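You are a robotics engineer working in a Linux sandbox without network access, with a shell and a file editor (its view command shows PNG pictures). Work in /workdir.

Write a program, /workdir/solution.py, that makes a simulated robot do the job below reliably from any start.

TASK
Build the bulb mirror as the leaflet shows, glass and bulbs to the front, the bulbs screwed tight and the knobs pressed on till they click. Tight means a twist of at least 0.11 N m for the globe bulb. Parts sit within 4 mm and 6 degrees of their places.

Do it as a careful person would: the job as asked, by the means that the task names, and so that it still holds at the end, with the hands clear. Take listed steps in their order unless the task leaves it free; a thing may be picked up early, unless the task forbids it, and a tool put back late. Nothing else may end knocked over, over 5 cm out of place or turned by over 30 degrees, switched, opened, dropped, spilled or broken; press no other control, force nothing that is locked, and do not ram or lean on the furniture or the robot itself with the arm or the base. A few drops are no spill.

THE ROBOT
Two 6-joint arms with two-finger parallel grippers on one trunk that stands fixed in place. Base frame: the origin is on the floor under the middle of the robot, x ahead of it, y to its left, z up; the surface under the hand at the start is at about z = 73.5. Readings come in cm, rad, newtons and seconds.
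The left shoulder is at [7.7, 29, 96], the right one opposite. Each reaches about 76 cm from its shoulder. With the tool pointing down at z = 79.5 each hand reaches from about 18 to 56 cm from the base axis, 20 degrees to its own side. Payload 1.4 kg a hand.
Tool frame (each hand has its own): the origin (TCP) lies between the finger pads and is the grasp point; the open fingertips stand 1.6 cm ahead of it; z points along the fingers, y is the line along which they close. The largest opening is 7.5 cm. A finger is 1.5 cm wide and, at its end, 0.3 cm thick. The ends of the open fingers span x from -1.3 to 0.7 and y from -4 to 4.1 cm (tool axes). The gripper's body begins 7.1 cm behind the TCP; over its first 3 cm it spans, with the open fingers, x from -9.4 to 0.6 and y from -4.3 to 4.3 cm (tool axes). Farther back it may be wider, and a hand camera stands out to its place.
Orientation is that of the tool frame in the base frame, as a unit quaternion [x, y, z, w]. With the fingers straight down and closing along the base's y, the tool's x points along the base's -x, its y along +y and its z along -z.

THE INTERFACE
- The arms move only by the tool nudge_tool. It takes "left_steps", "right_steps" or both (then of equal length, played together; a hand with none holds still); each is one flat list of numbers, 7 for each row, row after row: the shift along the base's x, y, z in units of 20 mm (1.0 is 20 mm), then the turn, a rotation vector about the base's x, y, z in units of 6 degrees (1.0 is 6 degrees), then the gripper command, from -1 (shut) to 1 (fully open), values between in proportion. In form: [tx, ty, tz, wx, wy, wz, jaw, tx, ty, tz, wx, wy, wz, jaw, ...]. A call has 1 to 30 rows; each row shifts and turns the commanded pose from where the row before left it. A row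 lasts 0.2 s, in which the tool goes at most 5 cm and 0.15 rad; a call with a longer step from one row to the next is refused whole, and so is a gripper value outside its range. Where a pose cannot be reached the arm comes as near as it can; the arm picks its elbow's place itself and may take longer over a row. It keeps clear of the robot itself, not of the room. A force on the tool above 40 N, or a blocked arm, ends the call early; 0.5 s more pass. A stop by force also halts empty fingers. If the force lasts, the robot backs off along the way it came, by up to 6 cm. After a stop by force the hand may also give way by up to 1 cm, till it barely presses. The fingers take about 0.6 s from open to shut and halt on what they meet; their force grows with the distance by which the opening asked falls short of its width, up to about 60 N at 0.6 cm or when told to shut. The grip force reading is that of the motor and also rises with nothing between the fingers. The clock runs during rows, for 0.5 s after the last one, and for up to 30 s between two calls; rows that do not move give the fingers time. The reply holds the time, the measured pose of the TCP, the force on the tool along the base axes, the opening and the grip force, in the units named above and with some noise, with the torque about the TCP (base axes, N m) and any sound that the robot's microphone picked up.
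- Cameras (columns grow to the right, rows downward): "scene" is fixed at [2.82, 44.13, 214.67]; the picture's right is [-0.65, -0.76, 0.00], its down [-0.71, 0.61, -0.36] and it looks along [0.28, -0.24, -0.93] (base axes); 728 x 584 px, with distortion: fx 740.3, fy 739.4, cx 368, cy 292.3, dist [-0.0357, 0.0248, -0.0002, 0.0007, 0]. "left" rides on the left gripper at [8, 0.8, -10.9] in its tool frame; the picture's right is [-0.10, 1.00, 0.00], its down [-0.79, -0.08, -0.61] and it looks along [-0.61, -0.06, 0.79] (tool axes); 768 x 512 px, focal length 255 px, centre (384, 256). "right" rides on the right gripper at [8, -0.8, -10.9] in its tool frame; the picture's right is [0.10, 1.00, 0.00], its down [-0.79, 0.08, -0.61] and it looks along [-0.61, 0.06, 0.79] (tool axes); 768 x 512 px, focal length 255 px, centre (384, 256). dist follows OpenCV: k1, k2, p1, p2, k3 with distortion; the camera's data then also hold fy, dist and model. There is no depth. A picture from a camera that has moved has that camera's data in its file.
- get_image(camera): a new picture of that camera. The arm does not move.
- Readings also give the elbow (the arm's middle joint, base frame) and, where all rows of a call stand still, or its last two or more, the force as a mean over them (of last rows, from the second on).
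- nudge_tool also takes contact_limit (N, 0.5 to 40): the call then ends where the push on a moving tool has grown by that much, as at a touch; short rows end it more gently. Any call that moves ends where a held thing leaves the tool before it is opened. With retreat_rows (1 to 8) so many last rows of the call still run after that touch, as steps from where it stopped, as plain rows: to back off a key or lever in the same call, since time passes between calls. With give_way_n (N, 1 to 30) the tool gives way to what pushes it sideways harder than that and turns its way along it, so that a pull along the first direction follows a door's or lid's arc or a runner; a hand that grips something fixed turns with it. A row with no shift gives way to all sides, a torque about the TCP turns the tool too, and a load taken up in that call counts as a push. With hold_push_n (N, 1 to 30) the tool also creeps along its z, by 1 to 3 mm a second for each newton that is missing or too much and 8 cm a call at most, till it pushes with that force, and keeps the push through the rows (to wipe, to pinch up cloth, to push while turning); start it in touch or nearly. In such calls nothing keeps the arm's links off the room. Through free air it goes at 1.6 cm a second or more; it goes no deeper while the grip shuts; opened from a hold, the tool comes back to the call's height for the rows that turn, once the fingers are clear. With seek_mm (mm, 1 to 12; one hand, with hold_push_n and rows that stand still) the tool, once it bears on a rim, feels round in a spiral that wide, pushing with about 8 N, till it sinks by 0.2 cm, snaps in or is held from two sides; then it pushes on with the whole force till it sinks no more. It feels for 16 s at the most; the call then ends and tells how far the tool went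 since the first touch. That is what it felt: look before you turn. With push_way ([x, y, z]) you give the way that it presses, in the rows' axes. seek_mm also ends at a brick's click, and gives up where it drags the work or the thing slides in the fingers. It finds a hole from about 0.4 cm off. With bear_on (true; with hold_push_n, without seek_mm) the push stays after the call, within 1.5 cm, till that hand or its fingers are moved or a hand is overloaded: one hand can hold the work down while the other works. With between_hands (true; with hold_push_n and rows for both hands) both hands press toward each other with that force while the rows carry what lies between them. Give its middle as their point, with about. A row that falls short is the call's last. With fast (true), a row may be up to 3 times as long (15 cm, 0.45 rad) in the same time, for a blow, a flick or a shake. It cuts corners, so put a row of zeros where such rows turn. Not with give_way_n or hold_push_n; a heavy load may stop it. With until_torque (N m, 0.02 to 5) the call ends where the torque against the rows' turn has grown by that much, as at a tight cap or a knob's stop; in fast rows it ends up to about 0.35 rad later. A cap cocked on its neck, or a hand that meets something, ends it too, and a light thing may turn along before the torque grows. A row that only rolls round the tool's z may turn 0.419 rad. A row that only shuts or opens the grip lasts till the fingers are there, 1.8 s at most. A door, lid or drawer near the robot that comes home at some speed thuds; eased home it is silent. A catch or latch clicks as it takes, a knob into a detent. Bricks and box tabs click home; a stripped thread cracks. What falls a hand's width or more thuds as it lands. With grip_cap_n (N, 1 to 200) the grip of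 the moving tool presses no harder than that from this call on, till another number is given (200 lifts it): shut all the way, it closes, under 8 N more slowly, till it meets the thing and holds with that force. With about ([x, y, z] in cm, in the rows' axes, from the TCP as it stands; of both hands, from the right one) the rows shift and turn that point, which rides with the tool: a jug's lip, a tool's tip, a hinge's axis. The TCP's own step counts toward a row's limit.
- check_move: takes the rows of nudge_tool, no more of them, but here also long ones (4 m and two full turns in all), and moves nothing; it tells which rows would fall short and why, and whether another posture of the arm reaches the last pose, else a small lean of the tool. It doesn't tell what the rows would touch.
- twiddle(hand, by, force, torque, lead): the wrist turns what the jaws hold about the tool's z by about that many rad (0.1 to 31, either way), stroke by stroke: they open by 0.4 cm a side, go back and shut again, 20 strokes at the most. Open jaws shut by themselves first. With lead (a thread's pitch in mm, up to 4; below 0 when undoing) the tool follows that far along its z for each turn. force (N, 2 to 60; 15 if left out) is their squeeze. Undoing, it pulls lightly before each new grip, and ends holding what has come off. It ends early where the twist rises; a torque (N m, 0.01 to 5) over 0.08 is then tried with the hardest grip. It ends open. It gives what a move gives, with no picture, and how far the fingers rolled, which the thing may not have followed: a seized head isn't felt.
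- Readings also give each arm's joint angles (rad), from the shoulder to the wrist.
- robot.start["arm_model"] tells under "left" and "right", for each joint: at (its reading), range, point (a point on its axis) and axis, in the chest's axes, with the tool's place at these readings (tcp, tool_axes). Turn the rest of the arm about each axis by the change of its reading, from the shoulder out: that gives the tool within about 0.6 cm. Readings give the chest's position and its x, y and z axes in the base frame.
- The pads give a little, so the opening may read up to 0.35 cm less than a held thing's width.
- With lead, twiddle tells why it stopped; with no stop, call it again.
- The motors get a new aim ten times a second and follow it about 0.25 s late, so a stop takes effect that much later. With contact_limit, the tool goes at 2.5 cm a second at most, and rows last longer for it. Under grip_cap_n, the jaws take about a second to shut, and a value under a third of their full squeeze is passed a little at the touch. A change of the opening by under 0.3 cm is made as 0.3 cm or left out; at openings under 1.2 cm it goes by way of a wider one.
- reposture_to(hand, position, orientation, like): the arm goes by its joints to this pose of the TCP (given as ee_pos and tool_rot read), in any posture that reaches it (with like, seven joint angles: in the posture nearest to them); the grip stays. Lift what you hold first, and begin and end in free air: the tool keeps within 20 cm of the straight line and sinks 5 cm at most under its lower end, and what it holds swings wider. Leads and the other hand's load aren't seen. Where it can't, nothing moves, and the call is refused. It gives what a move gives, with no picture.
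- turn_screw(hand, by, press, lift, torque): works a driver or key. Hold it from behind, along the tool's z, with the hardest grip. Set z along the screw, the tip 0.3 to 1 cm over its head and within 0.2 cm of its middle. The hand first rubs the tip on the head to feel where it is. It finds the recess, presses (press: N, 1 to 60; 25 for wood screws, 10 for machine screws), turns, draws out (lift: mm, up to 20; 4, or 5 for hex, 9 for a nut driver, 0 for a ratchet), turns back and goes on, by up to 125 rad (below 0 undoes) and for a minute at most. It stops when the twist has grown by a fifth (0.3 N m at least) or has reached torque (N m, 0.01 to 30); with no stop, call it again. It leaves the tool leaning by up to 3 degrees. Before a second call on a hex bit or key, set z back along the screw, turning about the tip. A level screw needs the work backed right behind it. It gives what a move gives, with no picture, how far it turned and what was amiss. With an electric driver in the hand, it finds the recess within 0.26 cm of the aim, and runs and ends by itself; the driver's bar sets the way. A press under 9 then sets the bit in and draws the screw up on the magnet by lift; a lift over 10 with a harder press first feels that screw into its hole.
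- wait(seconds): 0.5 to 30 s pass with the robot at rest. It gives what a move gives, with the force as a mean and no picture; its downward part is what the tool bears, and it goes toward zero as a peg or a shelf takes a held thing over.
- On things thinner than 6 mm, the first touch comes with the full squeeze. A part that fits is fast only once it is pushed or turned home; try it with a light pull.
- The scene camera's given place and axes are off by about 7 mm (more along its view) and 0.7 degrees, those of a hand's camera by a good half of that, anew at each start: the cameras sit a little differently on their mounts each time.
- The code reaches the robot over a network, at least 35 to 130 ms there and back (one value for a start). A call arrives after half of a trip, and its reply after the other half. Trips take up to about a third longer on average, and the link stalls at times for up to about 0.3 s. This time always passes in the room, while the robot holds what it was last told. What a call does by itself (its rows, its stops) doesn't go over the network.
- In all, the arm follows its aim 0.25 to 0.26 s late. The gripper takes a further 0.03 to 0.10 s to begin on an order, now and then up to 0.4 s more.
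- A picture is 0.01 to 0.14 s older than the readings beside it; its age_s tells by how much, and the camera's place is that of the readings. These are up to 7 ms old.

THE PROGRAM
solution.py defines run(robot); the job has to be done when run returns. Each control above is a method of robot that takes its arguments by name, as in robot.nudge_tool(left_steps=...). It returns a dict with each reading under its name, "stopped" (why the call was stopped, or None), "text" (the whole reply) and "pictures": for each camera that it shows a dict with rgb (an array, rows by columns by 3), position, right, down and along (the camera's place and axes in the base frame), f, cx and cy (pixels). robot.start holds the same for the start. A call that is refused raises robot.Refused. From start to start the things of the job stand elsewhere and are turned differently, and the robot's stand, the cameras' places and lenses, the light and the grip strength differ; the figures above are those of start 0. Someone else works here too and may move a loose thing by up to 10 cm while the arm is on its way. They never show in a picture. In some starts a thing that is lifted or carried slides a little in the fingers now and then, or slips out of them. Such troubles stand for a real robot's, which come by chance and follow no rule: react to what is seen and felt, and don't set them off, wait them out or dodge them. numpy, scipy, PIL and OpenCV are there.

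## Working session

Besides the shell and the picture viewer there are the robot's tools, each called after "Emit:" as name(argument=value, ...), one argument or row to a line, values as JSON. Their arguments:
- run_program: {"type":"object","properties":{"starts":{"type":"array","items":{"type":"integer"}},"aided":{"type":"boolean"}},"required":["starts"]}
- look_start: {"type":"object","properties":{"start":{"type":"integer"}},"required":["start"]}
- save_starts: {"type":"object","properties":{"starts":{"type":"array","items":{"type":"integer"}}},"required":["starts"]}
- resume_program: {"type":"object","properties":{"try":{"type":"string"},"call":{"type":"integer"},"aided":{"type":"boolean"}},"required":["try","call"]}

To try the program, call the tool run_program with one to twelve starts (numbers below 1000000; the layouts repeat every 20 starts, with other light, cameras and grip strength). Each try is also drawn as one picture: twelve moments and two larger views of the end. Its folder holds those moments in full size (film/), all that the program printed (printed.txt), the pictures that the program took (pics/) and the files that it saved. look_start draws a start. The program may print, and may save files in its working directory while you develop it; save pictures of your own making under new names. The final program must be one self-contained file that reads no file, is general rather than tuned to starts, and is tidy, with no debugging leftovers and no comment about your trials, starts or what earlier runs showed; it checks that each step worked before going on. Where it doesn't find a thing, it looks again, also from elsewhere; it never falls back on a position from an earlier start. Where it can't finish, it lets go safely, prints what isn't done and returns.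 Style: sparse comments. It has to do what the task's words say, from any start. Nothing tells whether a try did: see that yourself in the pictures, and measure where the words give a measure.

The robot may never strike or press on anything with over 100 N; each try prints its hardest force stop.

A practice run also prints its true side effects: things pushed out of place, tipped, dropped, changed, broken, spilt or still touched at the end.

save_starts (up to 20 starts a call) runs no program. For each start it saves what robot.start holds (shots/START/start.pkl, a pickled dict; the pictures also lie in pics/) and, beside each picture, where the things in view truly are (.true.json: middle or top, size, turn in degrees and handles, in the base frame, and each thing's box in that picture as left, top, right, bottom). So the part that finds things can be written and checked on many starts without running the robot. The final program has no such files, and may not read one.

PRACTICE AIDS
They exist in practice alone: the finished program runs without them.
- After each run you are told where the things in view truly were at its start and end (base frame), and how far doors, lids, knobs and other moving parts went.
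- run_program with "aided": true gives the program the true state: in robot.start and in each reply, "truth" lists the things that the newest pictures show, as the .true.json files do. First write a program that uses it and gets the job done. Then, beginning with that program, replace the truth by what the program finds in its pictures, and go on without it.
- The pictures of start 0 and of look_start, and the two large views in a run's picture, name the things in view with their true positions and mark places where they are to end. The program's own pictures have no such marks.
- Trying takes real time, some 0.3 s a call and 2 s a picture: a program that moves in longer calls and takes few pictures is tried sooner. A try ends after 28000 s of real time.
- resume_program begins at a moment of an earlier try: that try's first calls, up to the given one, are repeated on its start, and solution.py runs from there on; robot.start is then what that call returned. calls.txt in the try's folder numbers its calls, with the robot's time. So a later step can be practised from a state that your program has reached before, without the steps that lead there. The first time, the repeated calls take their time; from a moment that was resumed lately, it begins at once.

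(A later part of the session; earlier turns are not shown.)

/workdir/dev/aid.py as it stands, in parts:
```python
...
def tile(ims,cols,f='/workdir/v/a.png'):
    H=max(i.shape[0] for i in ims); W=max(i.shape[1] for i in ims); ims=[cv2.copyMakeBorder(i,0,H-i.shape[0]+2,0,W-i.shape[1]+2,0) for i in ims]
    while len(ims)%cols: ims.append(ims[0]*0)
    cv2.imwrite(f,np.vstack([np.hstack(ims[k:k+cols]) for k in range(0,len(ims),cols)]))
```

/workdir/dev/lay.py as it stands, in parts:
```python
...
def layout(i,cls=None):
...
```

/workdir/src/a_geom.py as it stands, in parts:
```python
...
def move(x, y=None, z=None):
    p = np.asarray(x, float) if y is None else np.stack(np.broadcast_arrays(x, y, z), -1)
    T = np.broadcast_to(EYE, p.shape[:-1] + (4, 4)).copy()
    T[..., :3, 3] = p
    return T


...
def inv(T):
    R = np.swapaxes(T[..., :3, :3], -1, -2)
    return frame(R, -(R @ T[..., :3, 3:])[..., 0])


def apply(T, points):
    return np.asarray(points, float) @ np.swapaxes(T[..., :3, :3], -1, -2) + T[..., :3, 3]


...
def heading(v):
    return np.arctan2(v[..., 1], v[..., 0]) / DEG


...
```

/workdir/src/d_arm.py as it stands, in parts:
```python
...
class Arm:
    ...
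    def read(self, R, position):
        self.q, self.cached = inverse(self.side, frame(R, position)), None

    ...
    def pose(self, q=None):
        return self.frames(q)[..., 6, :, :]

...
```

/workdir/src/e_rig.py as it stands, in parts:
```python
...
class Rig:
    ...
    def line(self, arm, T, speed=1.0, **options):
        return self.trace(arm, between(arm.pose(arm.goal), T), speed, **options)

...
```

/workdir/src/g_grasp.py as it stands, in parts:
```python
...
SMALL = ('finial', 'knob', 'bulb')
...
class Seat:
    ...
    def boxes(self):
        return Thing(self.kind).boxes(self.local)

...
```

```bash
cd /workdir; cat src/i_hands.py src/j_fit.py
```

```text
# ---------------------------------------------------------------- looking, picking and moving things

class Lost(Failed):
    """A thing is not where it was believed to be."""

    def __init__(self, thing):
        super().__init__(f'the {thing.kind} is not where it was')
        self.thing = thing


GRIP = {'post': 55, 'rail': 55, 'pane': 55, 'bulb': 20, 'knob': 55, 'finial': 25}


def centred(local, thing):
    """A part's pose in the hand once the pads have squared it up."""
    axes = local[:3, :3]
    k = abs(axes[1]).argmax()
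    if thing.kind not in SMALL:
        twist = np.cross(axes[:, k] * np.sign(axes[1, k]), Y)
    else:
        twist = np.zeros(3) if thing.kind == 'bulb' else np.cross(axes[:, 2], unit(axes[:, 2] * (1, 0, 1)))
    local = exp6(np.r_[0, 0, 0, twist]) @ local
    return move(-Y * apply(local, centre_of(thing))[1]) @ local


def around(T, radius, heights):
    angle, z = grid(np.arange(8) * np.pi / 4, heights)
    return apply(T, np.c_[radius * np.cos(angle), radius * np.sin(angle), z])


class Hands(Planner):
    """Skills of the two hands."""

    def note(self, *words):
        pass

    def sighted(self, view, thing, sigmas=(), about=None):
        """Whether a thing shows in a picture, if need be after allowing that it has shifted."""
        found = view.matches.get(thing)
        for sigma in sigmas:
            if found is None or found.good:
                break
            before = self.belief.P[thing.slot, thing.slot].copy()
            self.belief.loosen(thing, sigma, about)
            found = self.belief.match(view, thing)
            if found and found.good and found.score > 0.5:
                self.belief.update(*found.measurement)
                found = self.belief.observe(view, [thing]).get(thing)
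            else:
                self.belief.P[thing.slot, thing.slot] = before
                found = found and view.matches[thing]
        return bool(found and found.good)

    def spot(self, arm, thing):
        """Looks at a thing that lies on the table or is held."""
        if isinstance(thing.parent, Arm):
            return self.sighted(self.look(arm), thing, [spread((k, 0.02, k), (1, 8 * k, 1)) for k in (0.25, 0.7)], EYE)
        return self.sighted(self.look(arm), thing, [spread((k, k, 0.03), (0.2, 0.2, 5 * k)) for k in (0.4, 1.2)])

    def sweep_boxes(self, arm, sweep):
        load = self.held(arm)
        return np.vstack([arm.boxes(q, 1) for q in sweep] + [load.boxes(arm.pose(q) @ load.local) for q in sweep if load])

    def watch(self, arm, points, sweep=(), near=(13, 24), rate=None):
        """Brings the arm's camera to bear on points, clear of the other arm's coming poses (joint readings)."""
        boxes = np.vstack([self.obstacles(arm)] + ([self.sweep_boxes(self.other(arm), sweep)] if len(sweep) else []))
        q, seen, eye = vantages(self, arm, points, boxes, self.obstacles(arm, berth=0), near)
        if not len(q) or seen.max() == 0:
            return False
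        sight = eye - points.mean(0)
        score = 3 * seen / seen.max() - norm(sight) / 12 - abs(q - arm.q).max(1) / 4 + (rate(unit(sight)) if rate else 0)
        for k in np.argsort(-score)[:3]:
            try:
                self.go(arm, q[k])
                return True
            except Blocked:
                continue
        return False

    def park(self, arm):
        self.go(arm, tool((27, 42 * arm.side, 104), 20 * arm.side, 15))

    def make_way(self, arm, sweep):
        """Takes an idle arm out of the space that the other one is about to use."""
        if self.clearance(arm, arm.q, self.sweep_boxes(self.other(arm), sweep))[0] < 2.5 and not self.held(arm):
            self.park(arm)

    def travel(self, arm, T):
        """Moves a hand through free space, with the idle one out of its way."""
        if not joint_room(arm.solve(T)) > 1.5:
            raise Blocked(f'a place lies out of the {arm.name} arm\'s reach')
        self.make_way(self.other(arm), subdivide(arm.q, arm.solve(T), 15 * DEG)[1:])
        try:
            self.go(arm, T)
        except Blocked:
            if self.held(self.other(arm)):
                raise
            self.park(self.other(arm))
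            self.go(arm, T)

    def close_in(self, arm, thing, grasp, opening):
        """Brings the open fingers round a thing, looking on the way."""
        self.grip(arm, opening)
        self.travel(arm, thing.pose() @ grasp @ move(0, 0, -4))
        for back in (4, 2.4):
            expected = thing.pose() @ grasp
            if not self.spot(arm, thing) and back == 4:
                raise Lost(thing)
            if norm(difference(thing.pose() @ grasp, expected)[:3]) > 0.6:
                self.step(arm, thing.pose() @ grasp @ move(0, 0, -back))
            self.step(arm, thing.pose() @ grasp @ move(0, 0, -2.4 * (back == 4)))
        if norm(difference(thing.pose() @ grasp, arm.pose())[:3]) > 0.15:
            self.step(arm, thing.pose() @ grasp)

    def seize(self, arm, thing, index):
        how = HANDLING[thing.kind]
        width, leaning = how.widths[index], thing.kind == 'pane' and not how.firm[index]
        self.close_in(arm, thing, how.grasps[index], width + SPARE[thing.kind])
        self.note('grasp', arm, thing, thing.pose() @ how.grasps[index])
        self.grip(arm, 0, grip_cap_n=12 if leaning else GRIP[thing.kind])
        if not max(width - 0.5, 0.08) < arm.gap < width + 0.35 + leaning:
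            self.let_go(arm, width)
            raise Lost(thing)
        local = centred(inv(arm.pose()) @ thing.pose(), thing)
        self.belief.put(thing, arm, local, spread((0.12, 0.04, 0.12), (0.6, 2, 0.6)), EYE)

    def pick(self, arm, thing, index):
        self.belief.respin(thing, HANDLING[thing.kind].twins[rate_picks(self, arm, thing)[:, index].argmax()])
        self.seize(arm, thing, index)
        arm.anchor()
        self.line(arm, move(Z * LIFT) @ arm.pose(), 0.8)
        self.grip(arm, 0, grip_cap_n=GRIP[thing.kind])
        self.check_hold(arm, thing)

    def check_hold(self, arm, thing, look=True):
        """Makes sure that the thing is still between the fingers, and sees how it sits there."""
        if arm.gap < max(HANDLING[thing.kind].widths.min() - 0.7, 0.08):
            self.belief.put(thing, None, thing.pose(), spread(3, 30))
            raise Lost(thing)
        return look and self.spot(arm, thing)

    def let_go(self, arm, width, back=3.5):
        self.grip(arm, width + 0.9)
        arm.anchor()
        self.line(arm, arm.pose() @ move(0, 0, -back), 1.0)

    def hand_over(self, arm, thing, merit):
        """The other hand fetches a part and passes it to this one; gives this hand's grasp."""
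        how, giver = HANDLING[thing.kind], self.other(arm)
        i, j, meeting = self.plan_handover(thing, arm, merit, rate_picks(self, giver, thing).max(0) - how.costs)
        self.pick(giver, thing, i)
        self.travel(giver, meeting @ inv(thing.local))
        self.check_hold(giver, thing)
        self.seize(arm, thing, j)
        self.let_go(giver, how.widths[i], 4)
        self.check_hold(arm, thing)
        return j

    def put_down(self, arm, thing, pose):
        """Lowers a part until it stands, and lets go."""
        self.travel(arm, move(Z * 2.5) @ pose @ inv(thing.local))
        self.check_hold(arm, thing)
        self.step(arm, move(Z * 0.9) @ pose @ inv(thing.local))
        self.press(arm, thing, lambda: pose, 2.5)
        self.relax(arm)
        self.belief.put(thing, None, move(*thing.pose()[:2, 3], pose[2, 3]) @ frame(pose[:3, :3], np.zeros(3)),
                        spread((0.4, 0.4, 0.05), (0.3, 0.3, 2)))
        self.let_go(arm, arm.gap + 0.2)

    def relay(self, arm, thing, merit=None, avoid=()):
        carries = rate_picks(self, arm, thing).max(0) - HANDLING[thing.kind].costs
        index, pose = self.plan_relay(thing, arm, carries, merit, avoid)
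        self.pick(arm, thing, index)
        self.put_down(arm, thing, pose)

    def fetch(self, arm, thing, merit):
        """Gets a part into a grasp of merit; gives that grasp's index."""
        for _ in range(3):
            ease = rate_picks(self, arm, thing).max(0)
            score = merit + np.where(ease > 0, ease / 2, -20)
            if score.max() > (-2 if thing.kind == 'rail' else max(merit.max() - 0.5, -2)):
                break
            if thing.kind not in SMALL:
                try:
                    return self.hand_over(arm, thing, merit)
                except NoPlan:
                    break
            self.relay(arm, thing, merit)
        if score.max() < -2:
            raise NoPlan(f'the {thing.kind} cannot be gripped as it has to be')
        self.pick(arm, thing, score.argmax())
        return score.argmax()

    def view_base(self, arm):
        self.watch(arm, apply(self.base.pose(), FOOTPRINT[::7, :3] + Z * 1.5), near=(22, 32), rate=lambda u: u[:, 2])
        if not self.spot(arm, self.base):
            raise Lost(self.base)

    def haul(self, arm, hold, way):
        """Slides what the hand grips along the table, making up for the arm's give; gives where it ends."""
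        arm.brace()
        rest = arm.force[2]
        for poses in np.array_split(way, len(way) // 5 + 1) + [way[-1:]] * 4:
            here = level(arm.pose() @ inv(hold))
            left = difference(way[-1], here)
            if norm(left[:2]) < 0.35 and abs(left[5]) < 1.5 * DEG or norm(arm.force) > 24:
                break
            lift = move(Z * np.clip((arm.force[2] - rest + 1) / 25, -0.15, 0.3))
            arm.anchor()
            moved = self.trace(arm, lift @ poses @ inv(here) @ arm.pose(), 1.2)
            self.note('haul', left, arm.force, arm.torque, arm.gap)
            if not moved:
                break
        self.relax(arm)
        return level(arm.pose() @ inv(hold))

    def drag(self, way):
        """Slides the base along the table, as far along the way as one grip allows."""
        arm, handle, width, count = self.choose_handle(way)
        self.note('drag', arm.name, count, len(way))
        self.make_way(self.other(arm), arm.solve(way[:count:4] @ handle))
        self.close_in(arm, self.base, handle, width + 1.2)
        self.grip(arm, 0, grip_cap_n=55)
        if abs(arm.gap - width + 0.1) > 0.4:
            self.let_go(arm, width + 0.3)
            raise Lost(self.base)
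        hold = inv(self.base.pose()) @ arm.pose()
        self.belief.put(self.base, None, self.haul(arm, hold, way[1:count]), spread((0, 0, 0.05), 0.2))
        self.belief.loosen(self.base, spread((0.5, 0.5, 0), (0, 0, 4)), move(arm.pose()[:3, 3]))
        self.let_go(arm, width + 0.3, 4)
        if not self.spot(arm, self.base):
            self.view_base(arm)
        return count == len(way)

    def miss(self, thing, goal):
        """How far a held part's leading points lie beside their way home, and how far above home."""
        keys = HANDLING[thing.kind].keys
        offsets = apply(inv(goal) @ thing.pose(), keys) - keys
        return norm(offsets[:, :2]).max(), offsets[:, 2].mean()

    def carry_to(self, arm, thing, T, **options):
        tip = apply(thing.local, HANDLING[thing.kind].keys.mean(0))
        return self.step(arm, T @ inv(thing.local), tip, 0.25 if thing.kind in ('pane', 'rail') else 0.6, **options)

    def press(self, arm, thing, goal, light, hard=None, floor=-1.2):
        """Feeds a part home until it resists with light newtons, or with hard ones once it is nearly there."""
        stroke, axis = HANDLING[thing.kind].stroke, goal()[:3, 2]
        rest, push, stiffness, self.sounds = arm.force @ axis, 0, 15, []
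        arm.brace()
        for _ in range(40):
            height = self.miss(thing, goal())[1]
            limit = hard if hard and height < stroke - 0.35 else light
            if push > limit or height < floor:
                break
            stride = 0.35 if height > stroke - 0.9 else np.clip(height - 0.5, 0.3, 2.5)
            stride = min(stride, height - floor + 0.1)
            if push > 4:
                stride = np.clip(min(limit + 2 - push, 7) / stiffness, 0.12, 0.4)
            moved = self.carry_to(arm, thing, goal() @ move(0, 0, height - stride))
            stiffness = max(15, 0.7 * stiffness, (arm.force @ axis - rest - push) / stride)
            push = arm.force @ axis - rest
            self.note('press', arm, thing, goal(), push)
            if self.heard('snap', 'click') or not moved:
                break


# ---------------------------------------------------------------- fitting parts

class Fitter(Hands):
    """Puts held parts into their seats."""

    def jostle(self):
        """Allows for the mirror having shifted a little under the hand."""
        self.belief.loosen(self.base, spread((0.08, 0.08, 0), (0, 0, 0.4)))
        for thing in self.mirror():
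            if thing is not self.base:
                self.belief.loosen(thing, spread((0.02, 0.02, 0.01), 0.1))

    def orient(self, arm, seat, thing):
        """Picks the best of the alike ways for a held part to sit; gives the degrees that a bulb can then be turned."""
        ease = self.rate_seat(arm, seat, grasp=inv(thing.local))
        if ease.max() < 0:
            ease = self.rate_seat(arm, seat)[:, [norm((seat.how.grasps - inv(thing.local)).reshape(-1, 16)).argmin()]]
        length, end = (v[0] for v in longest_run(ease > 0))
        if length < (4 if thing.kind == 'bulb' else 1):
            raise NoPlan(f'the {thing.kind} cannot be fitted as it is held')
        spare = max(length - 11, 0) // 2
        self.belief.respin(thing, inv(seat.how.twins[end - spare if thing.kind == 'bulb' else ease.argmax()]))
        return 15 * min(length - 1, 10)

    def line_up(self, arm, seat, thing, both):
        """Holds a part just clear of its seat and squares it up in the pictures of one or both hands."""
        how, viewer = seat.how, self.other(arm)
        host = seat.hosts[0].thing if seat.hosts else self.base

        def at(height):
            return self.seat_pose(seat) @ move(0, 0, how.stroke + height)

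        self.travel(arm, at(2.0) @ inv(thing.local))
        self.belief.loosen(thing, spread((0.06, 0.01, 0.06), (0.2, 1, 0.2)), EYE)
        self.check_hold(arm, thing)
        sweep = arm.solve(at(np.linspace(-how.stroke, 2, 4)) @ inv(thing.local))
        sweep = [*sweep, arm.solve(at(-how.stroke) @ inv(thing.local) @ move(0, 0, -4))]
        if thing.kind == 'bulb':
            turned = arm.solve(at(0) @ rz(-np.arange(30, 151, 30)) @ inv(thing.local))
            sweep += list(turned[joint_room(turned) > 0])
        keys = how.keys if thing.kind in ('pane', 'rail') else how.keys.mean(0)[None]
        watching = False
        if both:
            self.carry_to(arm, thing, at(1.2))
        for key in keys[np.argsort(-norm(apply(at(0), keys) - viewer.shoulder[:3, 3]))] if both else []:
            R = at(0)[:3, :3]
            doubt = R.T @ self.belief.doubt(thing, host, apply(at(0), key)) @ R
            weak = R[:, :2] @ np.linalg.eigh(doubt[:2, :2])[1][:, 1]
            slope = 0.5 if thing.kind in ('post', 'pane') else 0.15
            watching = self.watch(viewer, around(at(0) @ move(key), 2.2, (0.2, 1.6)), sweep,
                                  rate=lambda u: -2 * abs(u @ R[:, 2] - slope) - 1.5 * abs(u @ weak))
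            if watching:
                self.spot(viewer, thing)
            self.note('seen', arm, thing, self.seat_pose(seat))
        if not watching:
            self.make_way(viewer, sweep)
        self.carry_to(arm, thing, at(0.7))
        self.look(arm)
        if watching:
            self.spot(viewer, thing)
        for _ in range(4):
            self.carry_to(arm, thing, at(0.3))
            self.note('near', arm, thing, self.seat_pose(seat))
            if self.miss(thing, self.seat_pose(seat))[0] < (0.13 if thing.kind in SMALL else 0.1):
                break
        return viewer if watching else arm

    def swing(self, arm, hub, degrees, **options):
        """Turns the hand about a hub's z, following the thread; gives the degrees made and whether it got there."""
        arm.anchor()
        before, a = arm.pose(), np.linspace(0, degrees, int(abs(degrees) / 2) + 2)[1:]
        through = self.trace(arm, hub @ rz(a) @ move(0, 0, a / 360 * PITCH) @ inv(hub) @ before, **options)
        return abs(difference(arm.pose(), before)[3:] @ hub[:3, 2]) / DEG, through

    def start_thread(self, arm, seat, bulb, span):
        """Feeds a bulb up to the thread and gives it a first stroke; tells whether it has caught."""
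        start = TURNS * PITCH
        self.press(arm, bulb, lambda: self.seat_pose(seat), 2.5, floor=start - 0.2)
        if self.miss(bulb, self.seat_pose(seat))[1] > start + 0.3:
            self.relax(arm)
            return False
        hub = frame(self.seat_pose(seat)[:3, :3], bulb.pose()[:3, 3])
        angle, through = self.swing(arm, hub, -span, speed=2.5, until_torque=0.3)
        self.note('first', arm, bulb, self.seat_pose(seat), angle)
        arm.anchor()
        self.line(arm, move(hub[:3, 2] * np.clip(arm.force @ hub[:3, 2] / 12, 0, 0.3)) @ arm.pose())
        if angle < 40:
            self.swing(arm, hub, angle + 10, speed=2.5)
        return angle >= 40

    def tighten(self, arm, seat, bulb, grasp, span):
        """Screws a bulb in stroke by stroke, until the twist has stopped two strokes running."""
        turned, stops = span, 0
        for stroke in range(26):
            self.grip(arm, 2 * BULB_RADIUS + 1.0)
            if stroke < 2:
                self.jostle()
                self.look(arm)
            hub = frame(self.seat_pose(seat)[:3, :3], bulb.pose()[:3, 3])
            now = heading((inv(hub) @ arm.pose() @ inv(grasp))[:3, 0])
            arm.anchor()
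            self.trace(arm, hub @ rz(np.linspace(now, 0, int(abs(now) / 2) + 3)[1:]) @ grasp, 3.6)
            if stroke < 2 or norm(arm.force) > 4:
                if not self.sighted(self.look(arm), bulb, [spread(0.15, 0.2)]) and arm.gap < 0:
                    raise Lost(bulb)
                hub = frame(self.seat_pose(seat)[:3, :3], bulb.pose()[:3, 3])
            if norm(difference(hub @ grasp, arm.pose())[:3]) > 0.17:
                self.step(arm, hub @ grasp)
            if abs(self.grip(arm, 0, grip_cap_n=GRIP['bulb'] + 12 * (turned > 540 * TURNS)) - 2 * BULB_RADIUS) > 0.6:
                raise Lost(bulb)
            angle, through = self.swing(arm, hub, -span, speed=1.5 if stops else 3.2, until_torque=0.2 + 0.04 * stops)
            self.note('stroke', stroke, round(angle), round(turned + angle), through, arm.force @ hub[:3, :3], arm.torque @ hub[:3, :3], arm.gap)
            advance = min(angle, max(360 * TURNS - turned, 0)) / 360 * PITCH
            bulb.local, turned = bulb.local @ move(0, 0, -advance), turned + angle
            stops = 0 if through else stops + 1 if angle < 45 else 1
            if stops >= 2:
                return
        raise Failed('a bulb does not get tight')

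    def insert(self, arm, seat, thing, viewer, span):
        """Slides a lined-up part home; tells whether it got there."""
        if thing.kind == 'bulb':
            return self.start_thread(arm, seat, thing, span)
        self.press(arm, thing, lambda: self.seat_pose(seat), 4, 36 if thing.kind == 'knob' else 7)
        self.relax(arm)
        if thing.kind == 'knob':
            return self.heard('snap', 'click')
        self.belief.loosen(thing, spread((0.15, 0.02, 0.15), (0.6, 2, 0.6)), EYE)
        self.jostle()
        self.spot(viewer, thing)
        self.note('pressed', arm, thing, self.seat_pose(seat))
        return self.miss(thing, self.seat_pose(seat))[1] < 0.4

    def fit(self, arm, seat, thing):
        """Puts a held part into its seat and lets go."""
        span = self.orient(arm, seat, thing)
        for attempt in range(5):
            viewer = self.line_up(arm, seat, thing, attempt > 0 or thing.kind not in SMALL)
            self.note('lined up')
            if self.insert(arm, seat, thing, viewer, span):
                break
            arm.anchor()
            self.line(arm, move(self.seat_pose(seat)[:3, 2] * (seat.how.stroke + 2 - self.miss(thing, self.seat_pose(seat))[1])) @ arm.pose(), 0.8)
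            self.jostle()
        else:
            raise Failed(f'the {thing.kind} does not go in')
        width, grasp = arm.gap + 0.1, inv(thing.local)
        home = inv(self.base.pose()) @ self.seat_pose(seat)
        if thing.kind == 'bulb':
            home = home @ move(0, 0, (TURNS - span / 360) * PITCH)
        self.belief.put(thing, self.base, home, spread((0.04, 0.04, 0.15), (0.6, 0.6, 0.5)), home)
        seat.thing = thing
        if thing.kind == 'bulb':
            self.tighten(arm, seat, thing, frame(grasp[:3, :3], np.zeros(3)), span)
        seat.done = True
        self.let_go(arm, width + 0.2 * (thing.kind == 'bulb'))
        self.jostle()
        self.look(arm)
        self.note('left', arm, thing, self.base.pose() @ seat.local)
```

```bash
cd /workdir; cat dev/mk.sh dev/aid.py dev/dbg.py dev/common.py dev/x6.py dev/x7.py dev/lib.py dev/ov.py dev/cl.py dev/ed.py dev/plan0.py dev/smoke.sh dev/mock.py
```

```text
#!/bin/bash
cd /workdir; cat src/[a-x]_*.py dev/aid.py dev/dbg.py dev/common.py dev/$1.py > solution.py; python -c "import ast;ast.parse(open('solution.py').read())"
import os
os.environ["OMP_NUM_THREADS"]=os.environ["OPENBLAS_NUM_THREADS"]="1"
LIE=rx(-90)
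def from_truth(t):
    n=t['name'].split()[-1]; c=np.array(t['centre']); R=rz(t['yaw']); z0=t['foot_top_z'][0]
    if n=='tray': return ('bulb tray' if 'bulb' in t['name'] else 'frame tray'),move(c[0],c[1],73.5)@R
    if n=='post': return n,move(c[0],c[1],c[2]-0.65)@R@move(0,-11.55,0)@LIE
    if n=='rail': return n,move(c[0],c[1],c[2]-0.65)@R@LIE
    if n=='bulb': return n,move(c[0],c[1],78.48)
    return n,move(c[0],c[1],z0)@R
def draw(b,view,k=1,things=None):
    im=cv2.resize(view.rgb[:,:,::-1],None,fx=k,fy=k,interpolation=cv2.INTER_CUBIC).copy()
    for t in things or b.things:
        if not t.known: continue
        rows=b.visible(view,t)
        for u in project(view.arm.camera(),apply(t.pose(),rows[:,:3]))[0]: cv2.circle(im,(int((u[0]+.5)*k),int((u[1]+.5)*k)),0 if k<2 else 1,(0,0,255),-1)
    return im
def tile(ims,cols,f='/workdir/v/a.png'):
    H=max(i.shape[0] for i in ims); W=max(i.shape[1] for i in ims); ims=[cv2.copyMakeBorder(i,0,H-i.shape[0]+2,0,W-i.shape[1]+2,0) for i in ims]
    while len(ims)%cols: ims.append(ims[0]*0)
    cv2.imwrite(f,np.vstack([np.hstack(ims[k:k+cols]) for k in range(0,len(ims),cols)]))
import pickle,time,os
np.set_printoptions(precision=2,suppress=True,linewidth=200)
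class Spy:
    """Counts calls and keeps the truth."""
    def __init__(s,robot):
        s.robot=robot; s.start=robot.start; s.Refused=robot.Refused; s.calls=0; s.pics=0; s.truth={}; s.note(robot.start); s.t0=time.time(); watchdog(s)
    def note(s,r):
        s.last=r.get('truth') or []
        for t in s.last: s.truth[(t['name'],round(t['centre'][0]),round(t['centre'][1]))]=t
    def __getattr__(s,name):
        f=getattr(s.robot,name)
        def call(**k):
            r=f(**k); s.calls+=1; s.note(r)
            with open('log.pkl','ab') as o: pickle.dump((s.calls,name,k,{a:b for a,b in r.items() if a not in('pictures','truth')}),o)
            if name!='get_image':
                ex=[l for l in r['text'].split('\n') if l and not l.startswith(('time_s','left_','right_','chest','left joints','right joints','stops so far'))]
                if ex or r['stopped']: print(f'   !{s.calls}',r['stopped'],' | '.join(ex)[:400])
            return r
        return call
def snap(rig,view,tag=''):
    s=rig.robot; s.pics+=1; b=rig.belief
    cv2.imwrite(f'p{s.calls:04d}.jpg',view.rgb[:,:,::-1],[1,97])
    P=b.P; b.P=None; blob=pickle.dumps((b,b.arms.index(view.arm),P.astype(np.float32) if os.environ.get('FULL') else None)); b.P=P
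    open(f'p{s.calls:04d}.pkl','wb').write(blob)
def brief(m): return ' '.join(f"{t.kind[:2]}{x.score:.2f}/{x.surprise:.0f}/{x.doubt:.0f}" for t,x in m.items())
import sys,types,__main__
class Pk(pickle.Pickler):
    def reducer_override(s,o):
        if isinstance(o,type) and globals().get(o.__name__) is o and o.__module__==__name__: return (eval,('__import__("sys").DEVG["%s"]'%o.__name__,))
        return NotImplemented
    def persistent_id(s,o):
        if isinstance(o,Shape):
            return next((k for k in SHAPES if SHAPES[k] is o),'knob')
        if isinstance(o,(Spy,View)): return 'none'
class Un(pickle.Unpickler):
    def persistent_load(s,k): return SHAPES.get(k)
sys.DEVG=globals()
def dump(o,f): Pk(open(f,'wb')).dump(o)
def load(f): return Un(open(f,'rb')).load()
def snap(rig,view):
    s=rig.robot; s.pics+=1; b=rig.belief
    cv2.imwrite(f'p{s.calls:04d}.jpg',view.rgb[:,:,::-1],[1,97])
    P=b.P; b.P=np.diag(P).copy(); dump((b,view.arm,s.last),f'p{s.calls:04d}.pkl'); b.P=P
def checkpoint(rig,tag=''):
    r=rig.reply; rig.reply=None; dump((rig,rig.robot.calls),f'c{rig.robot.calls:04d}.pkl'); rig.reply=r; print('checkpoint',tag,rig.robot.calls,'t',r['time_s'])
def restore(robot,run,call):
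    rig,n=load(f'/workdir/runs/{run}/c{call:04d}.pkl'); rig.robot=Spy(robot); rig.robot.calls=n; rig.reply=robot.start; rig.sounds=[]
    for a in rig.belief.arms: a.lead=getattr(a,'lead',np.zeros(6))
    return rig

def calls(run):
    f=open(__import__('glob').glob(f'/workdir/runs/{run}*')[0]+'/log.pkl','rb'); L=[]
    while 1:
        try: L.append(pickle.load(f))
        except EOFError: return L
import faulthandler,threading
LIMIT=1500
def watchdog(spy):
    def loop():
        last,t=-1,time.time()
        while 1:
            time.sleep(5)
            if spy.calls!=last: last,t=spy.calls,time.time()
            if time.time()-t>300 or time.time()-spy.t0>LIMIT:
                print('WATCHDOG',spy.calls,flush=True); faulthandler.dump_traceback(open('hang.txt','w')); os._exit(3)
    threading.Thread(target=loop,daemon=True).start()

def room_of(x0): return np.array([TABLE_BOX,fixed_box((0,-100,0),(30,100,30),move(x0+20.5,0,TABLE)@ry(30)),fixed_box((x0+28,-100,105),(150,100,140))])
def which(start):
    p=np.array(start['left_ee_pos']+start['right_ee_pos']) if isinstance(start['left_ee_pos'],list) else np.r_[start['left_ee_pos'],start['right_ee_pos']]
    S=[pickle.load(open(f'/workdir/shots/{i}/start.pkl','rb')) for i in range(20)]
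    return int(np.argmin([norm(np.r_[s['left_ee_pos'],s['right_ee_pos']]-p) for s in S]))
class Dev(Fitter):
    def look(s,arm,things=None):
        v=super().look(arm,things); snap(s,v)
        print('  look',s.robot.calls,arm.name[0],brief(v.matches))
        return v
    def note(s,tag,*w):
        if tag=='lined up': return checkpoint(s,tag)
        if len(w)<3 or not isinstance(w[1],Thing): return print(tag,*w)
        arm,thing,goal=w[:3]
        if tag=='grasp': d=log6(inv(goal)@arm.pose()); return print(tag,thing.kind,s.robot.calls,d[:3],d[3:]/DEG)
        d=log6(inv(goal)@thing.pose()); key=HANDLING[thing.kind].keys[0]; R=goal[:3,:3]
        sd=np.sqrt(np.diag(R.T@s.belief.doubt(thing,s.base,apply(thing.pose(),key))@R))
        print(tag,s.robot.calls,'d',d[:3],(d[3:]/DEG).round(1),'sd',(sd*10).round(1),'F',arm.force@R,'gap',arm.gap,*['%.1f'%v for v in w[3:]])
    def seed(s,i):
        T={}; b=s.belief
        for f in sorted(__import__('glob').glob(f'/workdir/shots/{i%20}/pics/*.true.json')):
            for t in __import__('json').load(open(f))['things']: T[(t['name'],tuple(t['centre']))]=t
        for t in T.values():
            k,M=from_truth(t)
            if k in SHAPES and 'tray' not in k: b.put(b.add(k),None,M,spread((.3,.3,.05),(.3,.3,1)))
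        b.put(b.add('bulb tray'),None,s.loose('pane')[0].pose()@inv(PANE_SLOT),spread((.3,.3,.03),(.1,.1,1)))
        r=s.loose('rail')[0].pose(); b.put(b.add('frame tray'),None,move(r[0,3],r[1,3],TABLE)@rz(heading(r[:3,0])-90)@move(7.6,-2.2,0),spread((.7,.7,.03),(.1,.1,1)))
        x0=s.loose('bulb tray')[0].pose()[0,3]; s.room=room_of(x0); s.front_edge=x0-17
        base=s.base=s.loose('base')[0]; s.middle=np.mean([t.pose()[1,3] for t in s.loose('bulb tray','frame tray')])
        for a in b.arms: s.look_at_fingers(View(a,s.robot.start['pictures'][a.name]['rgb']))
        for a in b.arms: s.park(a)
        for a in b.arms:
            tray=s.loose('frame tray' if a.side>0 else 'bulb tray')[0]; c=base.pose()[:3,3]
            for k in range(3):
                p=c+(tray.pose()[:3,3]-c)*(0.2,0.8,0.45)[k]+Z*4
                s.watch(a,p+np.array([(5,5,0),(5,-5,0),(-5,5,0),(-5,-5,0)]),near=(24,32),rate=lambda u:u[:,2]+b.rng.normal(size=len(u))*.4)
                v=s.look(a)
                if k==0: s.look_at_fingers(v)
            s.park(a)
    def relocate(s,k):
        way=s.choose_stand(s.seats[k:]); goal=way[-1]; print('STAND',goal[:2,3],heading(goal[:3,1]))
        for _ in range(3):
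            d=difference(goal,s.base.pose())
            if norm(d[:2])<1.2 and abs(d[5])<4*DEG: break
            s.drag(s.drag_way(goal,s.loose(*SMALL))); print('base',s.base.pose()[:2,3],heading(s.base.pose()[:3,1]))
        checkpoint(s,'stand')
    def do(s,k):
        seat=s.seats[k]; c=s.choose_part(seat) if k else None
        if c is None: s.relocate(k); c=s.choose_part(seat)
        thing,arm,merit=c; print('SEAT',k,seat.kind,arm.name,merit.max().round(1))
        s.fetch(arm,thing,merit); checkpoint(s,'fetched')
        s.fit(arm,seat,thing); checkpoint(s,'seat %d'%k)
def guarded(f):
    def run(robot):
        try: f(robot)
        except Exception:
            import traceback; print(traceback.format_exc()[-900:])
    return run
LIMIT=2400
@guarded
def run(robot):
    s=Dev(Spy(robot)); s.seed(which(robot.start)); checkpoint(s,'seeded')
    for k in range(8): s.do(k)
LIMIT=1500
@guarded
def run(robot):
    s=restore(robot,'015_start14',419); b=s.belief
    for a,n in zip(s.seats,mirror_seats()): a.how,a.poses,a.free,a.local=n.how,n.poses,n.free,n.local
    for t in s.loose('bulb','bulb tray'): b.put(t,None,move(1.6,-.8,0)@t.local,spread((.7,.7,.05),(.3,.3,2)))
    s.park(s.left); s.park(s.right); tray=s.loose('bulb tray')[0]
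    p=tray.pose()[:3,3]+Z*4
    for k in range(2):
        s.watch(s.right,p+np.array([(5,5,0),(5,-5,0),(-5,5,0),(-5,-5,0)]),near=(20,28),rate=lambda u:u[:,2]+b.rng.normal(size=len(u))*.4); s.look(s.right)
    for t in s.loose('bulb'):
        c=t.pose()[:3,3]; n=min((tray.pose()@T for T in NESTS),key=lambda T:norm(T[:3,3]-c)); piv=n[:3,3]-3.8*Z; ax=unit(c-piv); w=np.cross(Z,ax)
        print('bulb',c,apply(inv(n),c),np.arcsin(norm(w))/DEG)
        b.put(t,None,move(piv)@exp6(np.r_[0,0,0,unit(w)*np.arcsin(norm(w))])@move(0,0,3.8),spread(.1,1))
    for k in range(8,14):
        s.do(k); print([(t['centre'],t['tilt']) for t in s.robot.last if t['name'].startswith(('mirror','gold')) ])
    s.park(s.left); s.park(s.right)
import pickle,json,glob,sys,time
for _f in sorted(glob.glob('/workdir/src/[a-x]_*.py')): exec(compile(open(_f).read(),_f,'exec'))
np.set_printoptions(precision=2,suppress=True,linewidth=200)
exec(open('/workdir/dev/aid.py').read())
exec(open('/workdir/dev/lib.py').read()); exec(open('/workdir/dev/dbg.py').read())
# ov.py run cols scale crop calls...
run=glob.glob(f'/workdir/runs/{sys.argv[1]}*')[0]; cols=int(sys.argv[2]); k=float(sys.argv[3]); crop=sys.argv[4]; ims=[]
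for c in sys.argv[5:]:
    raw=c.endswith('r'); c=c.rstrip('r')
    b,arm,tr=load(f'{run}/p{int(c):04d}.pkl'); rgb=cv2.imread(f'{run}/p{int(c):04d}.jpg')[:,:,::-1].copy()
    v=View(arm,rgb); im=draw(b,v,k,[] if False else None) if not raw else cv2.resize(rgb[:,:,::-1],None,fx=k,fy=k,interpolation=cv2.INTER_CUBIC)
    if crop.startswith('c'):
        x,y,h=map(int,crop[1:].split(',')); x0,y0,x1,y1=x-h,y-h,x+h,y+h
    elif crop.startswith('t'):
        a=b.arms[0 if crop[1]=='l' else 1]; th=[t for t in b.things if t.parent is a]; p=(th[0].pose() if th else a.pose())[:3,3]
        x,y=project(arm.camera(),p)[0].astype(int); h=int(crop[2:]); x=np.clip(x,h,768-h); y=np.clip(y,h,512-h); x0,y0,x1,y1=x-h,y-h,x+h,y+h
    elif crop!='-': x0,y0,x1,y1=map(int,crop.split(','))
    if crop!='-': im=im[int(y0*k):int(y1*k),int(x0*k):int(x1*k)].copy()
    cv2.putText(im,c+arm.name[0],(4,14),0,0.5,(0,0,255),1); ims.append(im)
tile(ims,cols)
exec(open('/workdir/dev/lib.py').read()); exec(open('/workdir/dev/dbg.py').read())
L=calls(sys.argv[1]); lo,hi=int(sys.argv[2]),int(sys.argv[3])
for n,name,k,r in L:
    if name=='nudge_tool' and lo<=n<=hi:
      for a in ('left','right'):
        if a+'_steps' not in k: continue
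        rows=np.reshape(k[a+'_steps'],(-1,7))
        print(n,a[0],len(rows),rows[:,:3].sum(0)*2,(rows[:,3:6].sum(0)*6).round(1),'p',np.array(r[a+'_ee_pos']),'F',np.array(r[a+'_force']),'T',np.array(r[a+'_torque']),r[a+'_finger_gap'],*[l[:70] for l in r['text'].split('\n') if l.startswith(('heard','stopped'))],{x:y for x,y in k.items() if 'steps' not in x} or '')
    elif name!='get_image' and lo<=n<=hi: print(n,name,k)
def sub(f,a,b):
    f='/workdir/'+f; s=open(f).read(); assert a in s,(f,a); open(f,'w').write(s.replace(a,b))
def span(f,a,b,new):
    f='/workdir/'+f; s=open(f).read(); i=s.index(a); j=s.index(b,i+1) if b else len(s); open(f,'w').write(s[:i]+new+s[j:])
exec(open('/workdir/dev/lib.py').read()); exec(open('/workdir/dev/lay.py').read())
f=lambda T:'(%.0f,%.0f|%.0f)'%(*T[:2,3],heading(T[:3,1]))
for i in map(int,sys.argv[1:]):
    t0=time.time(); s,P=layout(i); out=[]
    try:
        for k,seat in enumerate(s.seats):
            how=seat.how
            for att in range(2):
                c=s.choose_part(seat) if (k or att) else None
                if c: break
                way=s.choose_stand(s.seats[k:]); out.append('STAND'+f(way[-1])+('!' if not s.fits(way[2:],[],0.1,7).all() else ''))
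                for _ in range(6):
                    if len(way)<2: break
                    a,G,w,n=s.choose_handle(way); out.append('d%s%d/%d'%(a.name[0],n,len(way))); s.base.local=way[n-1]; way=way[n-1:]
            thing,arm,merit=c; tag=seat.kind[:2]+arm.name[0].upper()+'%.1f'%merit.max(); ease=rate_picks(s,arm,thing).max(0)
            if (merit+np.minimum(ease,0)).max()<(-2 if thing.kind=='rail' else max(merit.max()-1,-2)):
                if thing.kind in SMALL: g,T=s.plan_relay(thing,arm,ease-how.costs,merit); tag+='+relay'
                else: a,b,T=s.plan_handover(thing,arm,merit,rate_picks(s,s.other(arm),thing).max(0)-how.costs); tag+='+hand(%.1f,%.1f)'%(how.costs[a],merit[b])
            out.append(tag); s.belief.put(thing,s.base,seat.local,np.zeros(6)); seat.thing=thing; seat.done=True
    except Failed as e: out.append('FAIL '+str(e))
    print(i,'%.0fs'%(time.time()-t0),' '.join(out),flush=True)
#!/bin/bash
mkdir -p /tmp/m$1; cd /tmp/m$1; OMP_NUM_THREADS=1 timeout ${2:-250} python -c "
exec(open('/workdir/solution.py').read()); exec(open('/workdir/dev/mock.py').read()); blind(Dev); m=Mock($1); t=time.time(); run(m); print('sim',m.t,'real',time.time()-t)" 2>&1 | grep -v "^near\|^seen\|^press\|^left\|^grasp\|^checkpoint"
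class Mock:
    """Kinematic stand-in for smoke tests."""
    Refused=type('Refused',(Exception,),{})
    def __init__(s,i):
        s.start=pickle.load(open(f'/workdir/shots/{i}/start.pkl','rb')); s.r=dict(s.start); s.t=0
        s.T={n:forward(sd,np.delete(s.start[n+'_joint angles'],2)) for n,sd in(('left',1),('right',-1))}
    def nudge_tool(s,**k):
        for n,sd in(('left',1),('right',-1)):
            for row in np.reshape(k.get(n+'_steps',[]),(-1,7)):
                assert norm(row[:3])<=2.5 and norm(row[3:6])*6*DEG<=0.15,row
                s.T[n]=frame(exp6(np.r_[0,0,0,row[3:6]*6*DEG])[:3,:3]@s.T[n][:3,:3],s.T[n][:3,3]+2*row[:3]); s.t+=.2; s.r[n+'_finger_gap']=(row[6]+1)*3.75
            s.r[n+'_ee_pos']=s.T[n][:3,3].copy(); s.r[n+'_joint angles']=np.insert(inverse(sd,s.T[n]),2,0)
        s.t+=.5; s.r.update(stopped=None,text='',time_s=s.t); return dict(s.r)
    def get_image(s,camera):
        sd=1 if camera=='left' else -1; C=s.T[camera]@nominal_mount(sd)
        return {'pictures':{camera:dict(rgb=np.zeros((512,768,3),np.uint8),position=C[:3,3],right=C[:3,0],down=C[:3,1],along=C[:3,2])}}
def blind(D):
    D.sighted=lambda s,*a: True
    D.look=lambda s,arm,things=None: s.picture(arm)
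    D.look_at_fingers=lambda s,v: True
    grip=D.grip
    def g(s,arm,gap,**k):
        was=arm.gap; grip(s,arm,gap,**k)
        if gap==0:
            h=s.held(arm); t=h or min((t for t in s.belief.things if t.known and 'tray' not in t.kind and t.kind!='base' and t.parent is not s.base),key=lambda t:norm(t.pose()@np.r_[centre_of(t)*(1.9 if t.kind=='pane' else 1),1]-arm.pose()[:,3]))
            w=was if h else was-(1.2 if sys._getframe(1).f_code.co_name=='drag' else SPARE[t.kind]); grip(s,arm,w)
    D.grip=g
    def press(s,arm,thing,goal,light,hard=None):
        s.line(arm,goal()@inv(thing.local)); return True
    D.press=press
```

View /workdir/start0/pics/000_scene.png

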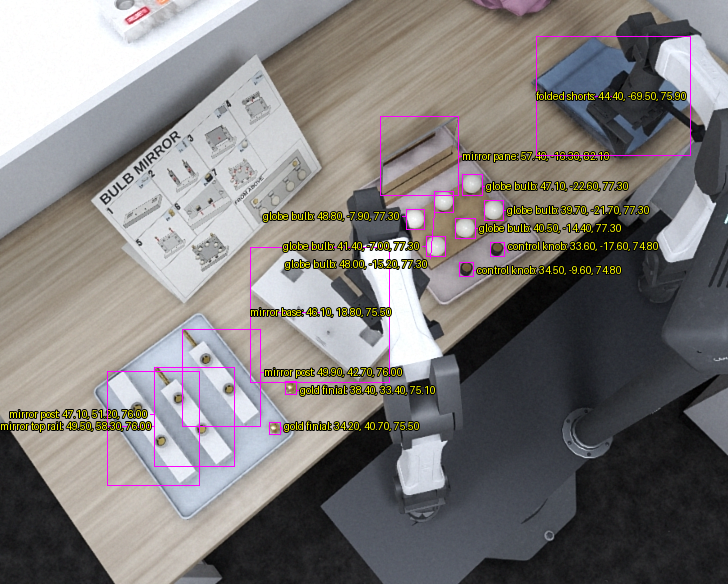

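```bash
cd /workdir; cat dev/lay.py dev/ortho.py dev/mont.py; ls runs; ls runs/004_start2 | head -30; ls runs/004_start2/pics | head; ls shots/0 shots/0/pics
```

```text
class Fake:
    def __init__(s,i): s.start=pickle.load(open(f'/workdir/shots/{i}/start.pkl','rb'))
def room_of(x0): return np.array([TABLE_BOX,fixed_box((0,-100,0),(30,100,30),move(x0+20.5,0,TABLE)@ry(30)),fixed_box((x0+28,-100,105),(150,100,140))])
def layout(i,cls=None):
    rig=(cls or Planner)(Fake(i)); T={}
    for f in sorted(glob.glob(f'/workdir/shots/{i}/pics/*.true.json')):
        for t in json.load(open(f))['things']: T[(t['name'],tuple(t['centre']))]=t
    b=rig.belief; P={}
    for t in T.values():
        k,M=from_truth(t)
        if k in SHAPES and 'tray' not in k: th=b.add(k); b.put(th,None,M,np.zeros(6)); P.setdefault(k,[]).append(th)
    th=b.add('bulb tray'); b.put(th,None,P['pane'][0].pose()@inv(PANE_SLOT),np.zeros(6)); P['bulb tray']=[th]
    r=P['rail'][0].pose(); M=move(r[0,3],r[1,3],TABLE)@rz(heading(r[:3,0])-90)@move(7.6,-2.2,0)
    th=b.add('frame tray'); b.put(th,None,M,np.zeros(6)); P['frame tray']=[th]
    x0=P['bulb tray'][0].pose()[0,3]; rig.room=room_of(x0); rig.base=P['base'][0]; rig.front_edge=x0-17
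    rig.middle=(P['bulb tray'][0].pose()[1,3]+M[1,3])/2
    return rig,P
def ortho(im,Tc,T,u,v,w0,ur,vr,res,tick=1):
    """plane: point = a*u+b*v+w0 in frame T"""
    a=np.arange(ur[0],ur[1],res); b=np.arange(vr[1],vr[0],-res); A,B=np.meshgrid(a,b)
    uv,z=project(Tc,apply(T,A[...,None]*u+B[...,None]*v+w0)); o=cv2.remap(im,uv.astype(np.float32),None,cv2.INTER_CUBIC)
    for t in np.arange(np.ceil(ur[0]/tick)*tick,ur[1],tick):
        x=int(round((t-ur[0])/res)); o[::6,min(x,o.shape[1]-1)]=(0,0,255); cv2.putText(o,'%g'%t,(x+1,10),0,0.35,(0,0,255))
    for t in np.arange(np.ceil(vr[0]/tick)*tick,vr[1],tick):
        y=int(round((vr[1]-t)/res)); o[min(y,o.shape[0]-1),::6]=(0,0,255); cv2.putText(o,'%g'%t,(1,y-1),0,0.35,(0,0,255))
    return o
def tile(ims,cols,f='/workdir/v/a.png'):
    H=max(i.shape[0] for i in ims); W=max(i.shape[1] for i in ims); ims=[cv2.copyMakeBorder(i,0,H-i.shape[0]+2,0,W-i.shape[1]+2,0) for i in ims]
    while len(ims)%cols: ims.append(ims[0]*0)
    cv2.imwrite(f,np.vstack([np.hstack(ims[k:k+cols]) for k in range(0,len(ims),cols)]))
import sys,cv2,numpy as np
# mont.py out cols scale crop(x0,y0,x1,y1 or -) rot files...
cols=int(sys.argv[1]); sc=float(sys.argv[2]); crop=sys.argv[3]
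ims=[]
for f in sys.argv[4:]:
    im=cv2.imread(f)
    if crop!='-':
        x0,y0,x1,y1=map(int,crop.split(',')); im=im[y0:y1,x0:x1]
    im=cv2.resize(im,None,fx=sc,fy=sc,interpolation=cv2.INTER_CUBIC if sc>1 else cv2.INTER_AREA)
    cv2.putText(im,f.split('/')[-1][:-4],(4,14),0,0.5,(0,0,255),1); ims.append(im)
H=max(i.shape[0] for i in ims); W=max(i.shape[1] for i in ims)
ims=[cv2.copyMakeBorder(i,0,H-i.shape[0],0,W-i.shape[1],0) for i in ims]
while len(ims)%cols: ims.append(ims[0]*0)
cv2.imwrite('/workdir/v/a.png',np.vstack([np.hstack(ims[k:k+cols]) for k in range(0,len(ims),cols)]))
002_start0
003_start0
004_start15
004_start2
004_start5
004_start9
005_start8
006_start8
007_start8
008_start8
009_start7
009_start8
010_start14
011_start14
012_start7
012_start8
013_start14
013_start9
014_start14
014_start9
015_start14
015_start9
016_start14
017_start14
018_start14
019_start14
calls.txt
film
film.png
log.pkl
p001.png
p002.png
p003.png
p004.png
p005.png
p006.png
p007.png
p008.png
p009.png
p010.png
p011.png
p012.png
p013.png
p014.png
p015.png
p016.png
p017.png
p018.png
p019.png
p020.png
p021.png
p022.png
p023.png
p024.png
p025.png
p026.png
000_left.json
000_left.png
000_right.json
000_right.png
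000_scene.json
000_scene.png
006_left.json
006_left.png
009_left.json
009_left.png
shots/0:
pics
start.pkl

shots/0/pics:
000_left.json
000_left.png
000_left.true.json
000_right.json
000_right.png
000_right.true.json
000_scene.json
000_scene.png
000_scene.true.json
```

```bash
cd /workdir; cat > /tmp/l.py <<'E'
exec(open('/workdir/dev/lib.py').read()); exec(open('/workdir/dev/lay.py').read())
f=lambda T,a=0:'(%.0f,%.0f|%.0f)'%(*T[:2,3],heading(T[:3,a]))
ims=[]
for i in range(20):
    s,P=layout(i); st=s.robot.start
    bt=P['bulb tray'][0].pose(); ft=P['frame tray'][0].pose()
    print(i,'B',f(P['base'][0].pose(),1),'BT',f(bt),'FT',f(ft),'posts',*[f(inv(ft)@t.pose()@move(0,0,11.55),2) for t in P['post']],'kn',*[apply(inv(bt),t.pose()[:3,3])[:2].round() for t in P['knob']],'fin',*[apply(inv(ft),t.pose()[:3,3])[:2].round() for t in P['finial']],'L',np.round(st['left_ee_pos']),'R',np.round(st['right_ee_pos']))
    im=np.full((300,420,3),255,np.uint8); g=lambda p:(int(210-p[1]*2.8),int(290-p[0]*3.5))
    for t in s.belief.things:
        if t.known:
            for b in t.boxes():
                R=b[:9].reshape(3,3); h=b[12:15]+b[15]
                pts=np.array([g(b[9:12]+R@(h*np.array(c))) for c in itertools.product((-1,1),repeat=3)])
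                cv2.polylines(im,[cv2.convexHull(pts)],True,(0,0,255) if t.kind in SMALL else (0,0,0))
    cv2.line(im,g((16,-44)),g((16,44)),(255,0,0)); cv2.putText(im,str(i),(4,14),0,.5,(0,0,255)); ims.append(im)
tile(ims,4)
E
python /tmp/l.py
```

```text
0 B (46,19|-81) BT (46,-15|-97) FT (47,51|-91) posts (-0,-0|90) (8,3|90) kn [ -4. -12.] [  4. -12.] fin [17. -8.] [ 10. -13.] L [ 30.  14. 100.] R [ 28. -44.  96.]
1 B (35,12|114) BT (35,-20|-92) FT (37,45|-90) posts (0,3|90) (7,-0|98) kn [ -4. -12.] [  4. -12.] fin [ -0. -14.] [17.  4.] L [26. 46. 99.] R [ 30. -15.  99.]
2 B (42,6|82) BT (40,-24|-90) FT (40,41|-87) posts (0,3|90) (8,3|90) kn [ -4. -12.] [  4. -12.] fin [ -4. -13.] [ 16. -14.] L [32. 10. 96.] R [ 35. -18.  96.]
3 B (34,1|-32) BT (36,-31|-91) FT (35,37|-92) posts (-1,-0|-81) (8,3|90) kn [ -2. -13.] [  2. -12.] fin [17. -6.] [17.  6.] L [27.  2. 96.] R [ 30. -26.  96.]
4 B (35,15|-94) BT (36,-25|-89) FT (36,41|-84) posts (0,3|90) (6,4|87) kn [ -4. -12.] [  2. -11.] fin [ -4. -13.] [  0. -13.] L [ 25.  10. 101.] R [ 31. -13.  96.]
5 B (38,-2|-4) BT (36,-34|-91) FT (36,28|-90) posts (0,3|90) (8,3|90) kn [ -4. -12.] [  3. -12.] fin [ -6. -14.] [ 10. -12.] L [30. 38. 96.] R [ 30. -26. 100.]
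6 B (53,-3|-79) BT (50,-34|-90) FT (49,30|-95) posts (0,3|90) (8,3|90) kn [ -2. -12.] [  4. -12.] fin [  1. -12.] [ 18. -10.] L [27.  5. 96.] R [ 26. -59.  96.]
7 B (52,9|-94) BT (51,-18|-92) FT (51,46|-88) posts (0,3|90) (8,3|90) kn [ -4. -12.] [  4. -12.] fin [ -4. -13.] [17.  2.] L [26. 46. 96.] R [ 26. -46. 101.]
8 B (50,1|-3) BT (50,-30|-90) FT (49,33|-84) posts (0,3|90) (8,6|76) kn [ -4. -12.] [  4. -12.] fin [ 11. -14.] [11. -9.] L [29. 42. 96.] R [ 23. -50.  98.]
9 B (46,12|14) BT (45,-19|-90) FT (46,45|-82) posts (0,3|90) (8,3|90) kn [ -4. -12.] [  4. -12.] fin [ -0. -12.] [  7. -13.] L [31. 12. 99.] R [ 26. -46.  96.]
10 B (36,-3|-114) BT (35,-29|-90) FT (34,32|-90) posts (0,3|90) (6,7|85) kn [ -3. -13.] [  4. -12.] fin [  9. -12.] [ -5. -13.] L [30. 40. 96.] R [ 33. -28. 100.]
11 B (35,8|-134) BT (35,-23|-91) FT (36,40|-88) posts (0,3|90) (8,3|90) kn [ -4. -12.] [  4. -12.] fin [ -4. -13.] [  7. -13.] L [32.  8. 96.] R [ 35. -18.  96.]
12 B (42,5|-116) BT (40,-24|-90) FT (42,40|-87) posts (0,3|90) (8,3|90) kn [ -4. -12.] [  2. -14.] fin [ -4. -13.] [  0. -14.] L [28. 44. 99.] R [ 24. -48.  96.]
13 B (42,-4|120) BT (40,-34|-90) FT (39,33|-86) posts (0,3|90) (8,3|90) kn [ -4. -12.] [  3. -14.] fin [ 10. -14.] [ 18. -11.] L [30. 39. 96.] R [ 32. -24. 103.]
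14 B (36,-4|3) BT (35,-34|-92) FT (37,29|-91) posts (0,3|90) (8,3|90) kn [ -4. -12.] [  4. -12.] fin [ -4. -13.] [  0. -13.] L [31. 38. 96.] R [ 32. -29.  96.]
15 B (45,4|142) BT (45,-30|-90) FT (45,36|-87) posts (0,3|90) (8,3|90) kn [ -2. -14.] [  4. -12.] fin [ -4. -13.] [  4. -13.] L [ 27.   7. 100.] R [ 23. -50.  96.]
16 B (35,2|-19) BT (35,-31|-89) FT (35,35|-86) posts (0,3|90) (8,3|90) kn [ -4. -12.] [  3. -13.] fin [ -4. -13.] [ 11. -14.] L [29. 40. 96.] R [ 28. -19. 102.]
17 B (36,-1|68) BT (35,-30|-90) FT (34,37|-94) posts (0,3|90) (9,1|94) kn [ -4. -12.] [  4. -12.] fin [19. -9.] [19. -1.] L [27.  1. 96.] R [ 32. -24. 102.]
18 B (56,18|-14) BT (50,-14|-86) FT (52,52|-86) posts (0,3|90) (8,3|90) kn [ -4. -12.] [  4. -12.] fin [ -1. -13.] [ 18. -10.] L [24. 49. 96.] R [ 28. -43.  96.]
19 B (35,12|72) BT (35,-20|-90) FT (36,42|-92) posts (0,3|90) (8,3|90) kn [ -3. -13.] [  4. -12.] fin [ -4. -13.] [ 11. -13.] L [35. 18. 96.] R [ 30. -14.  96.]
```

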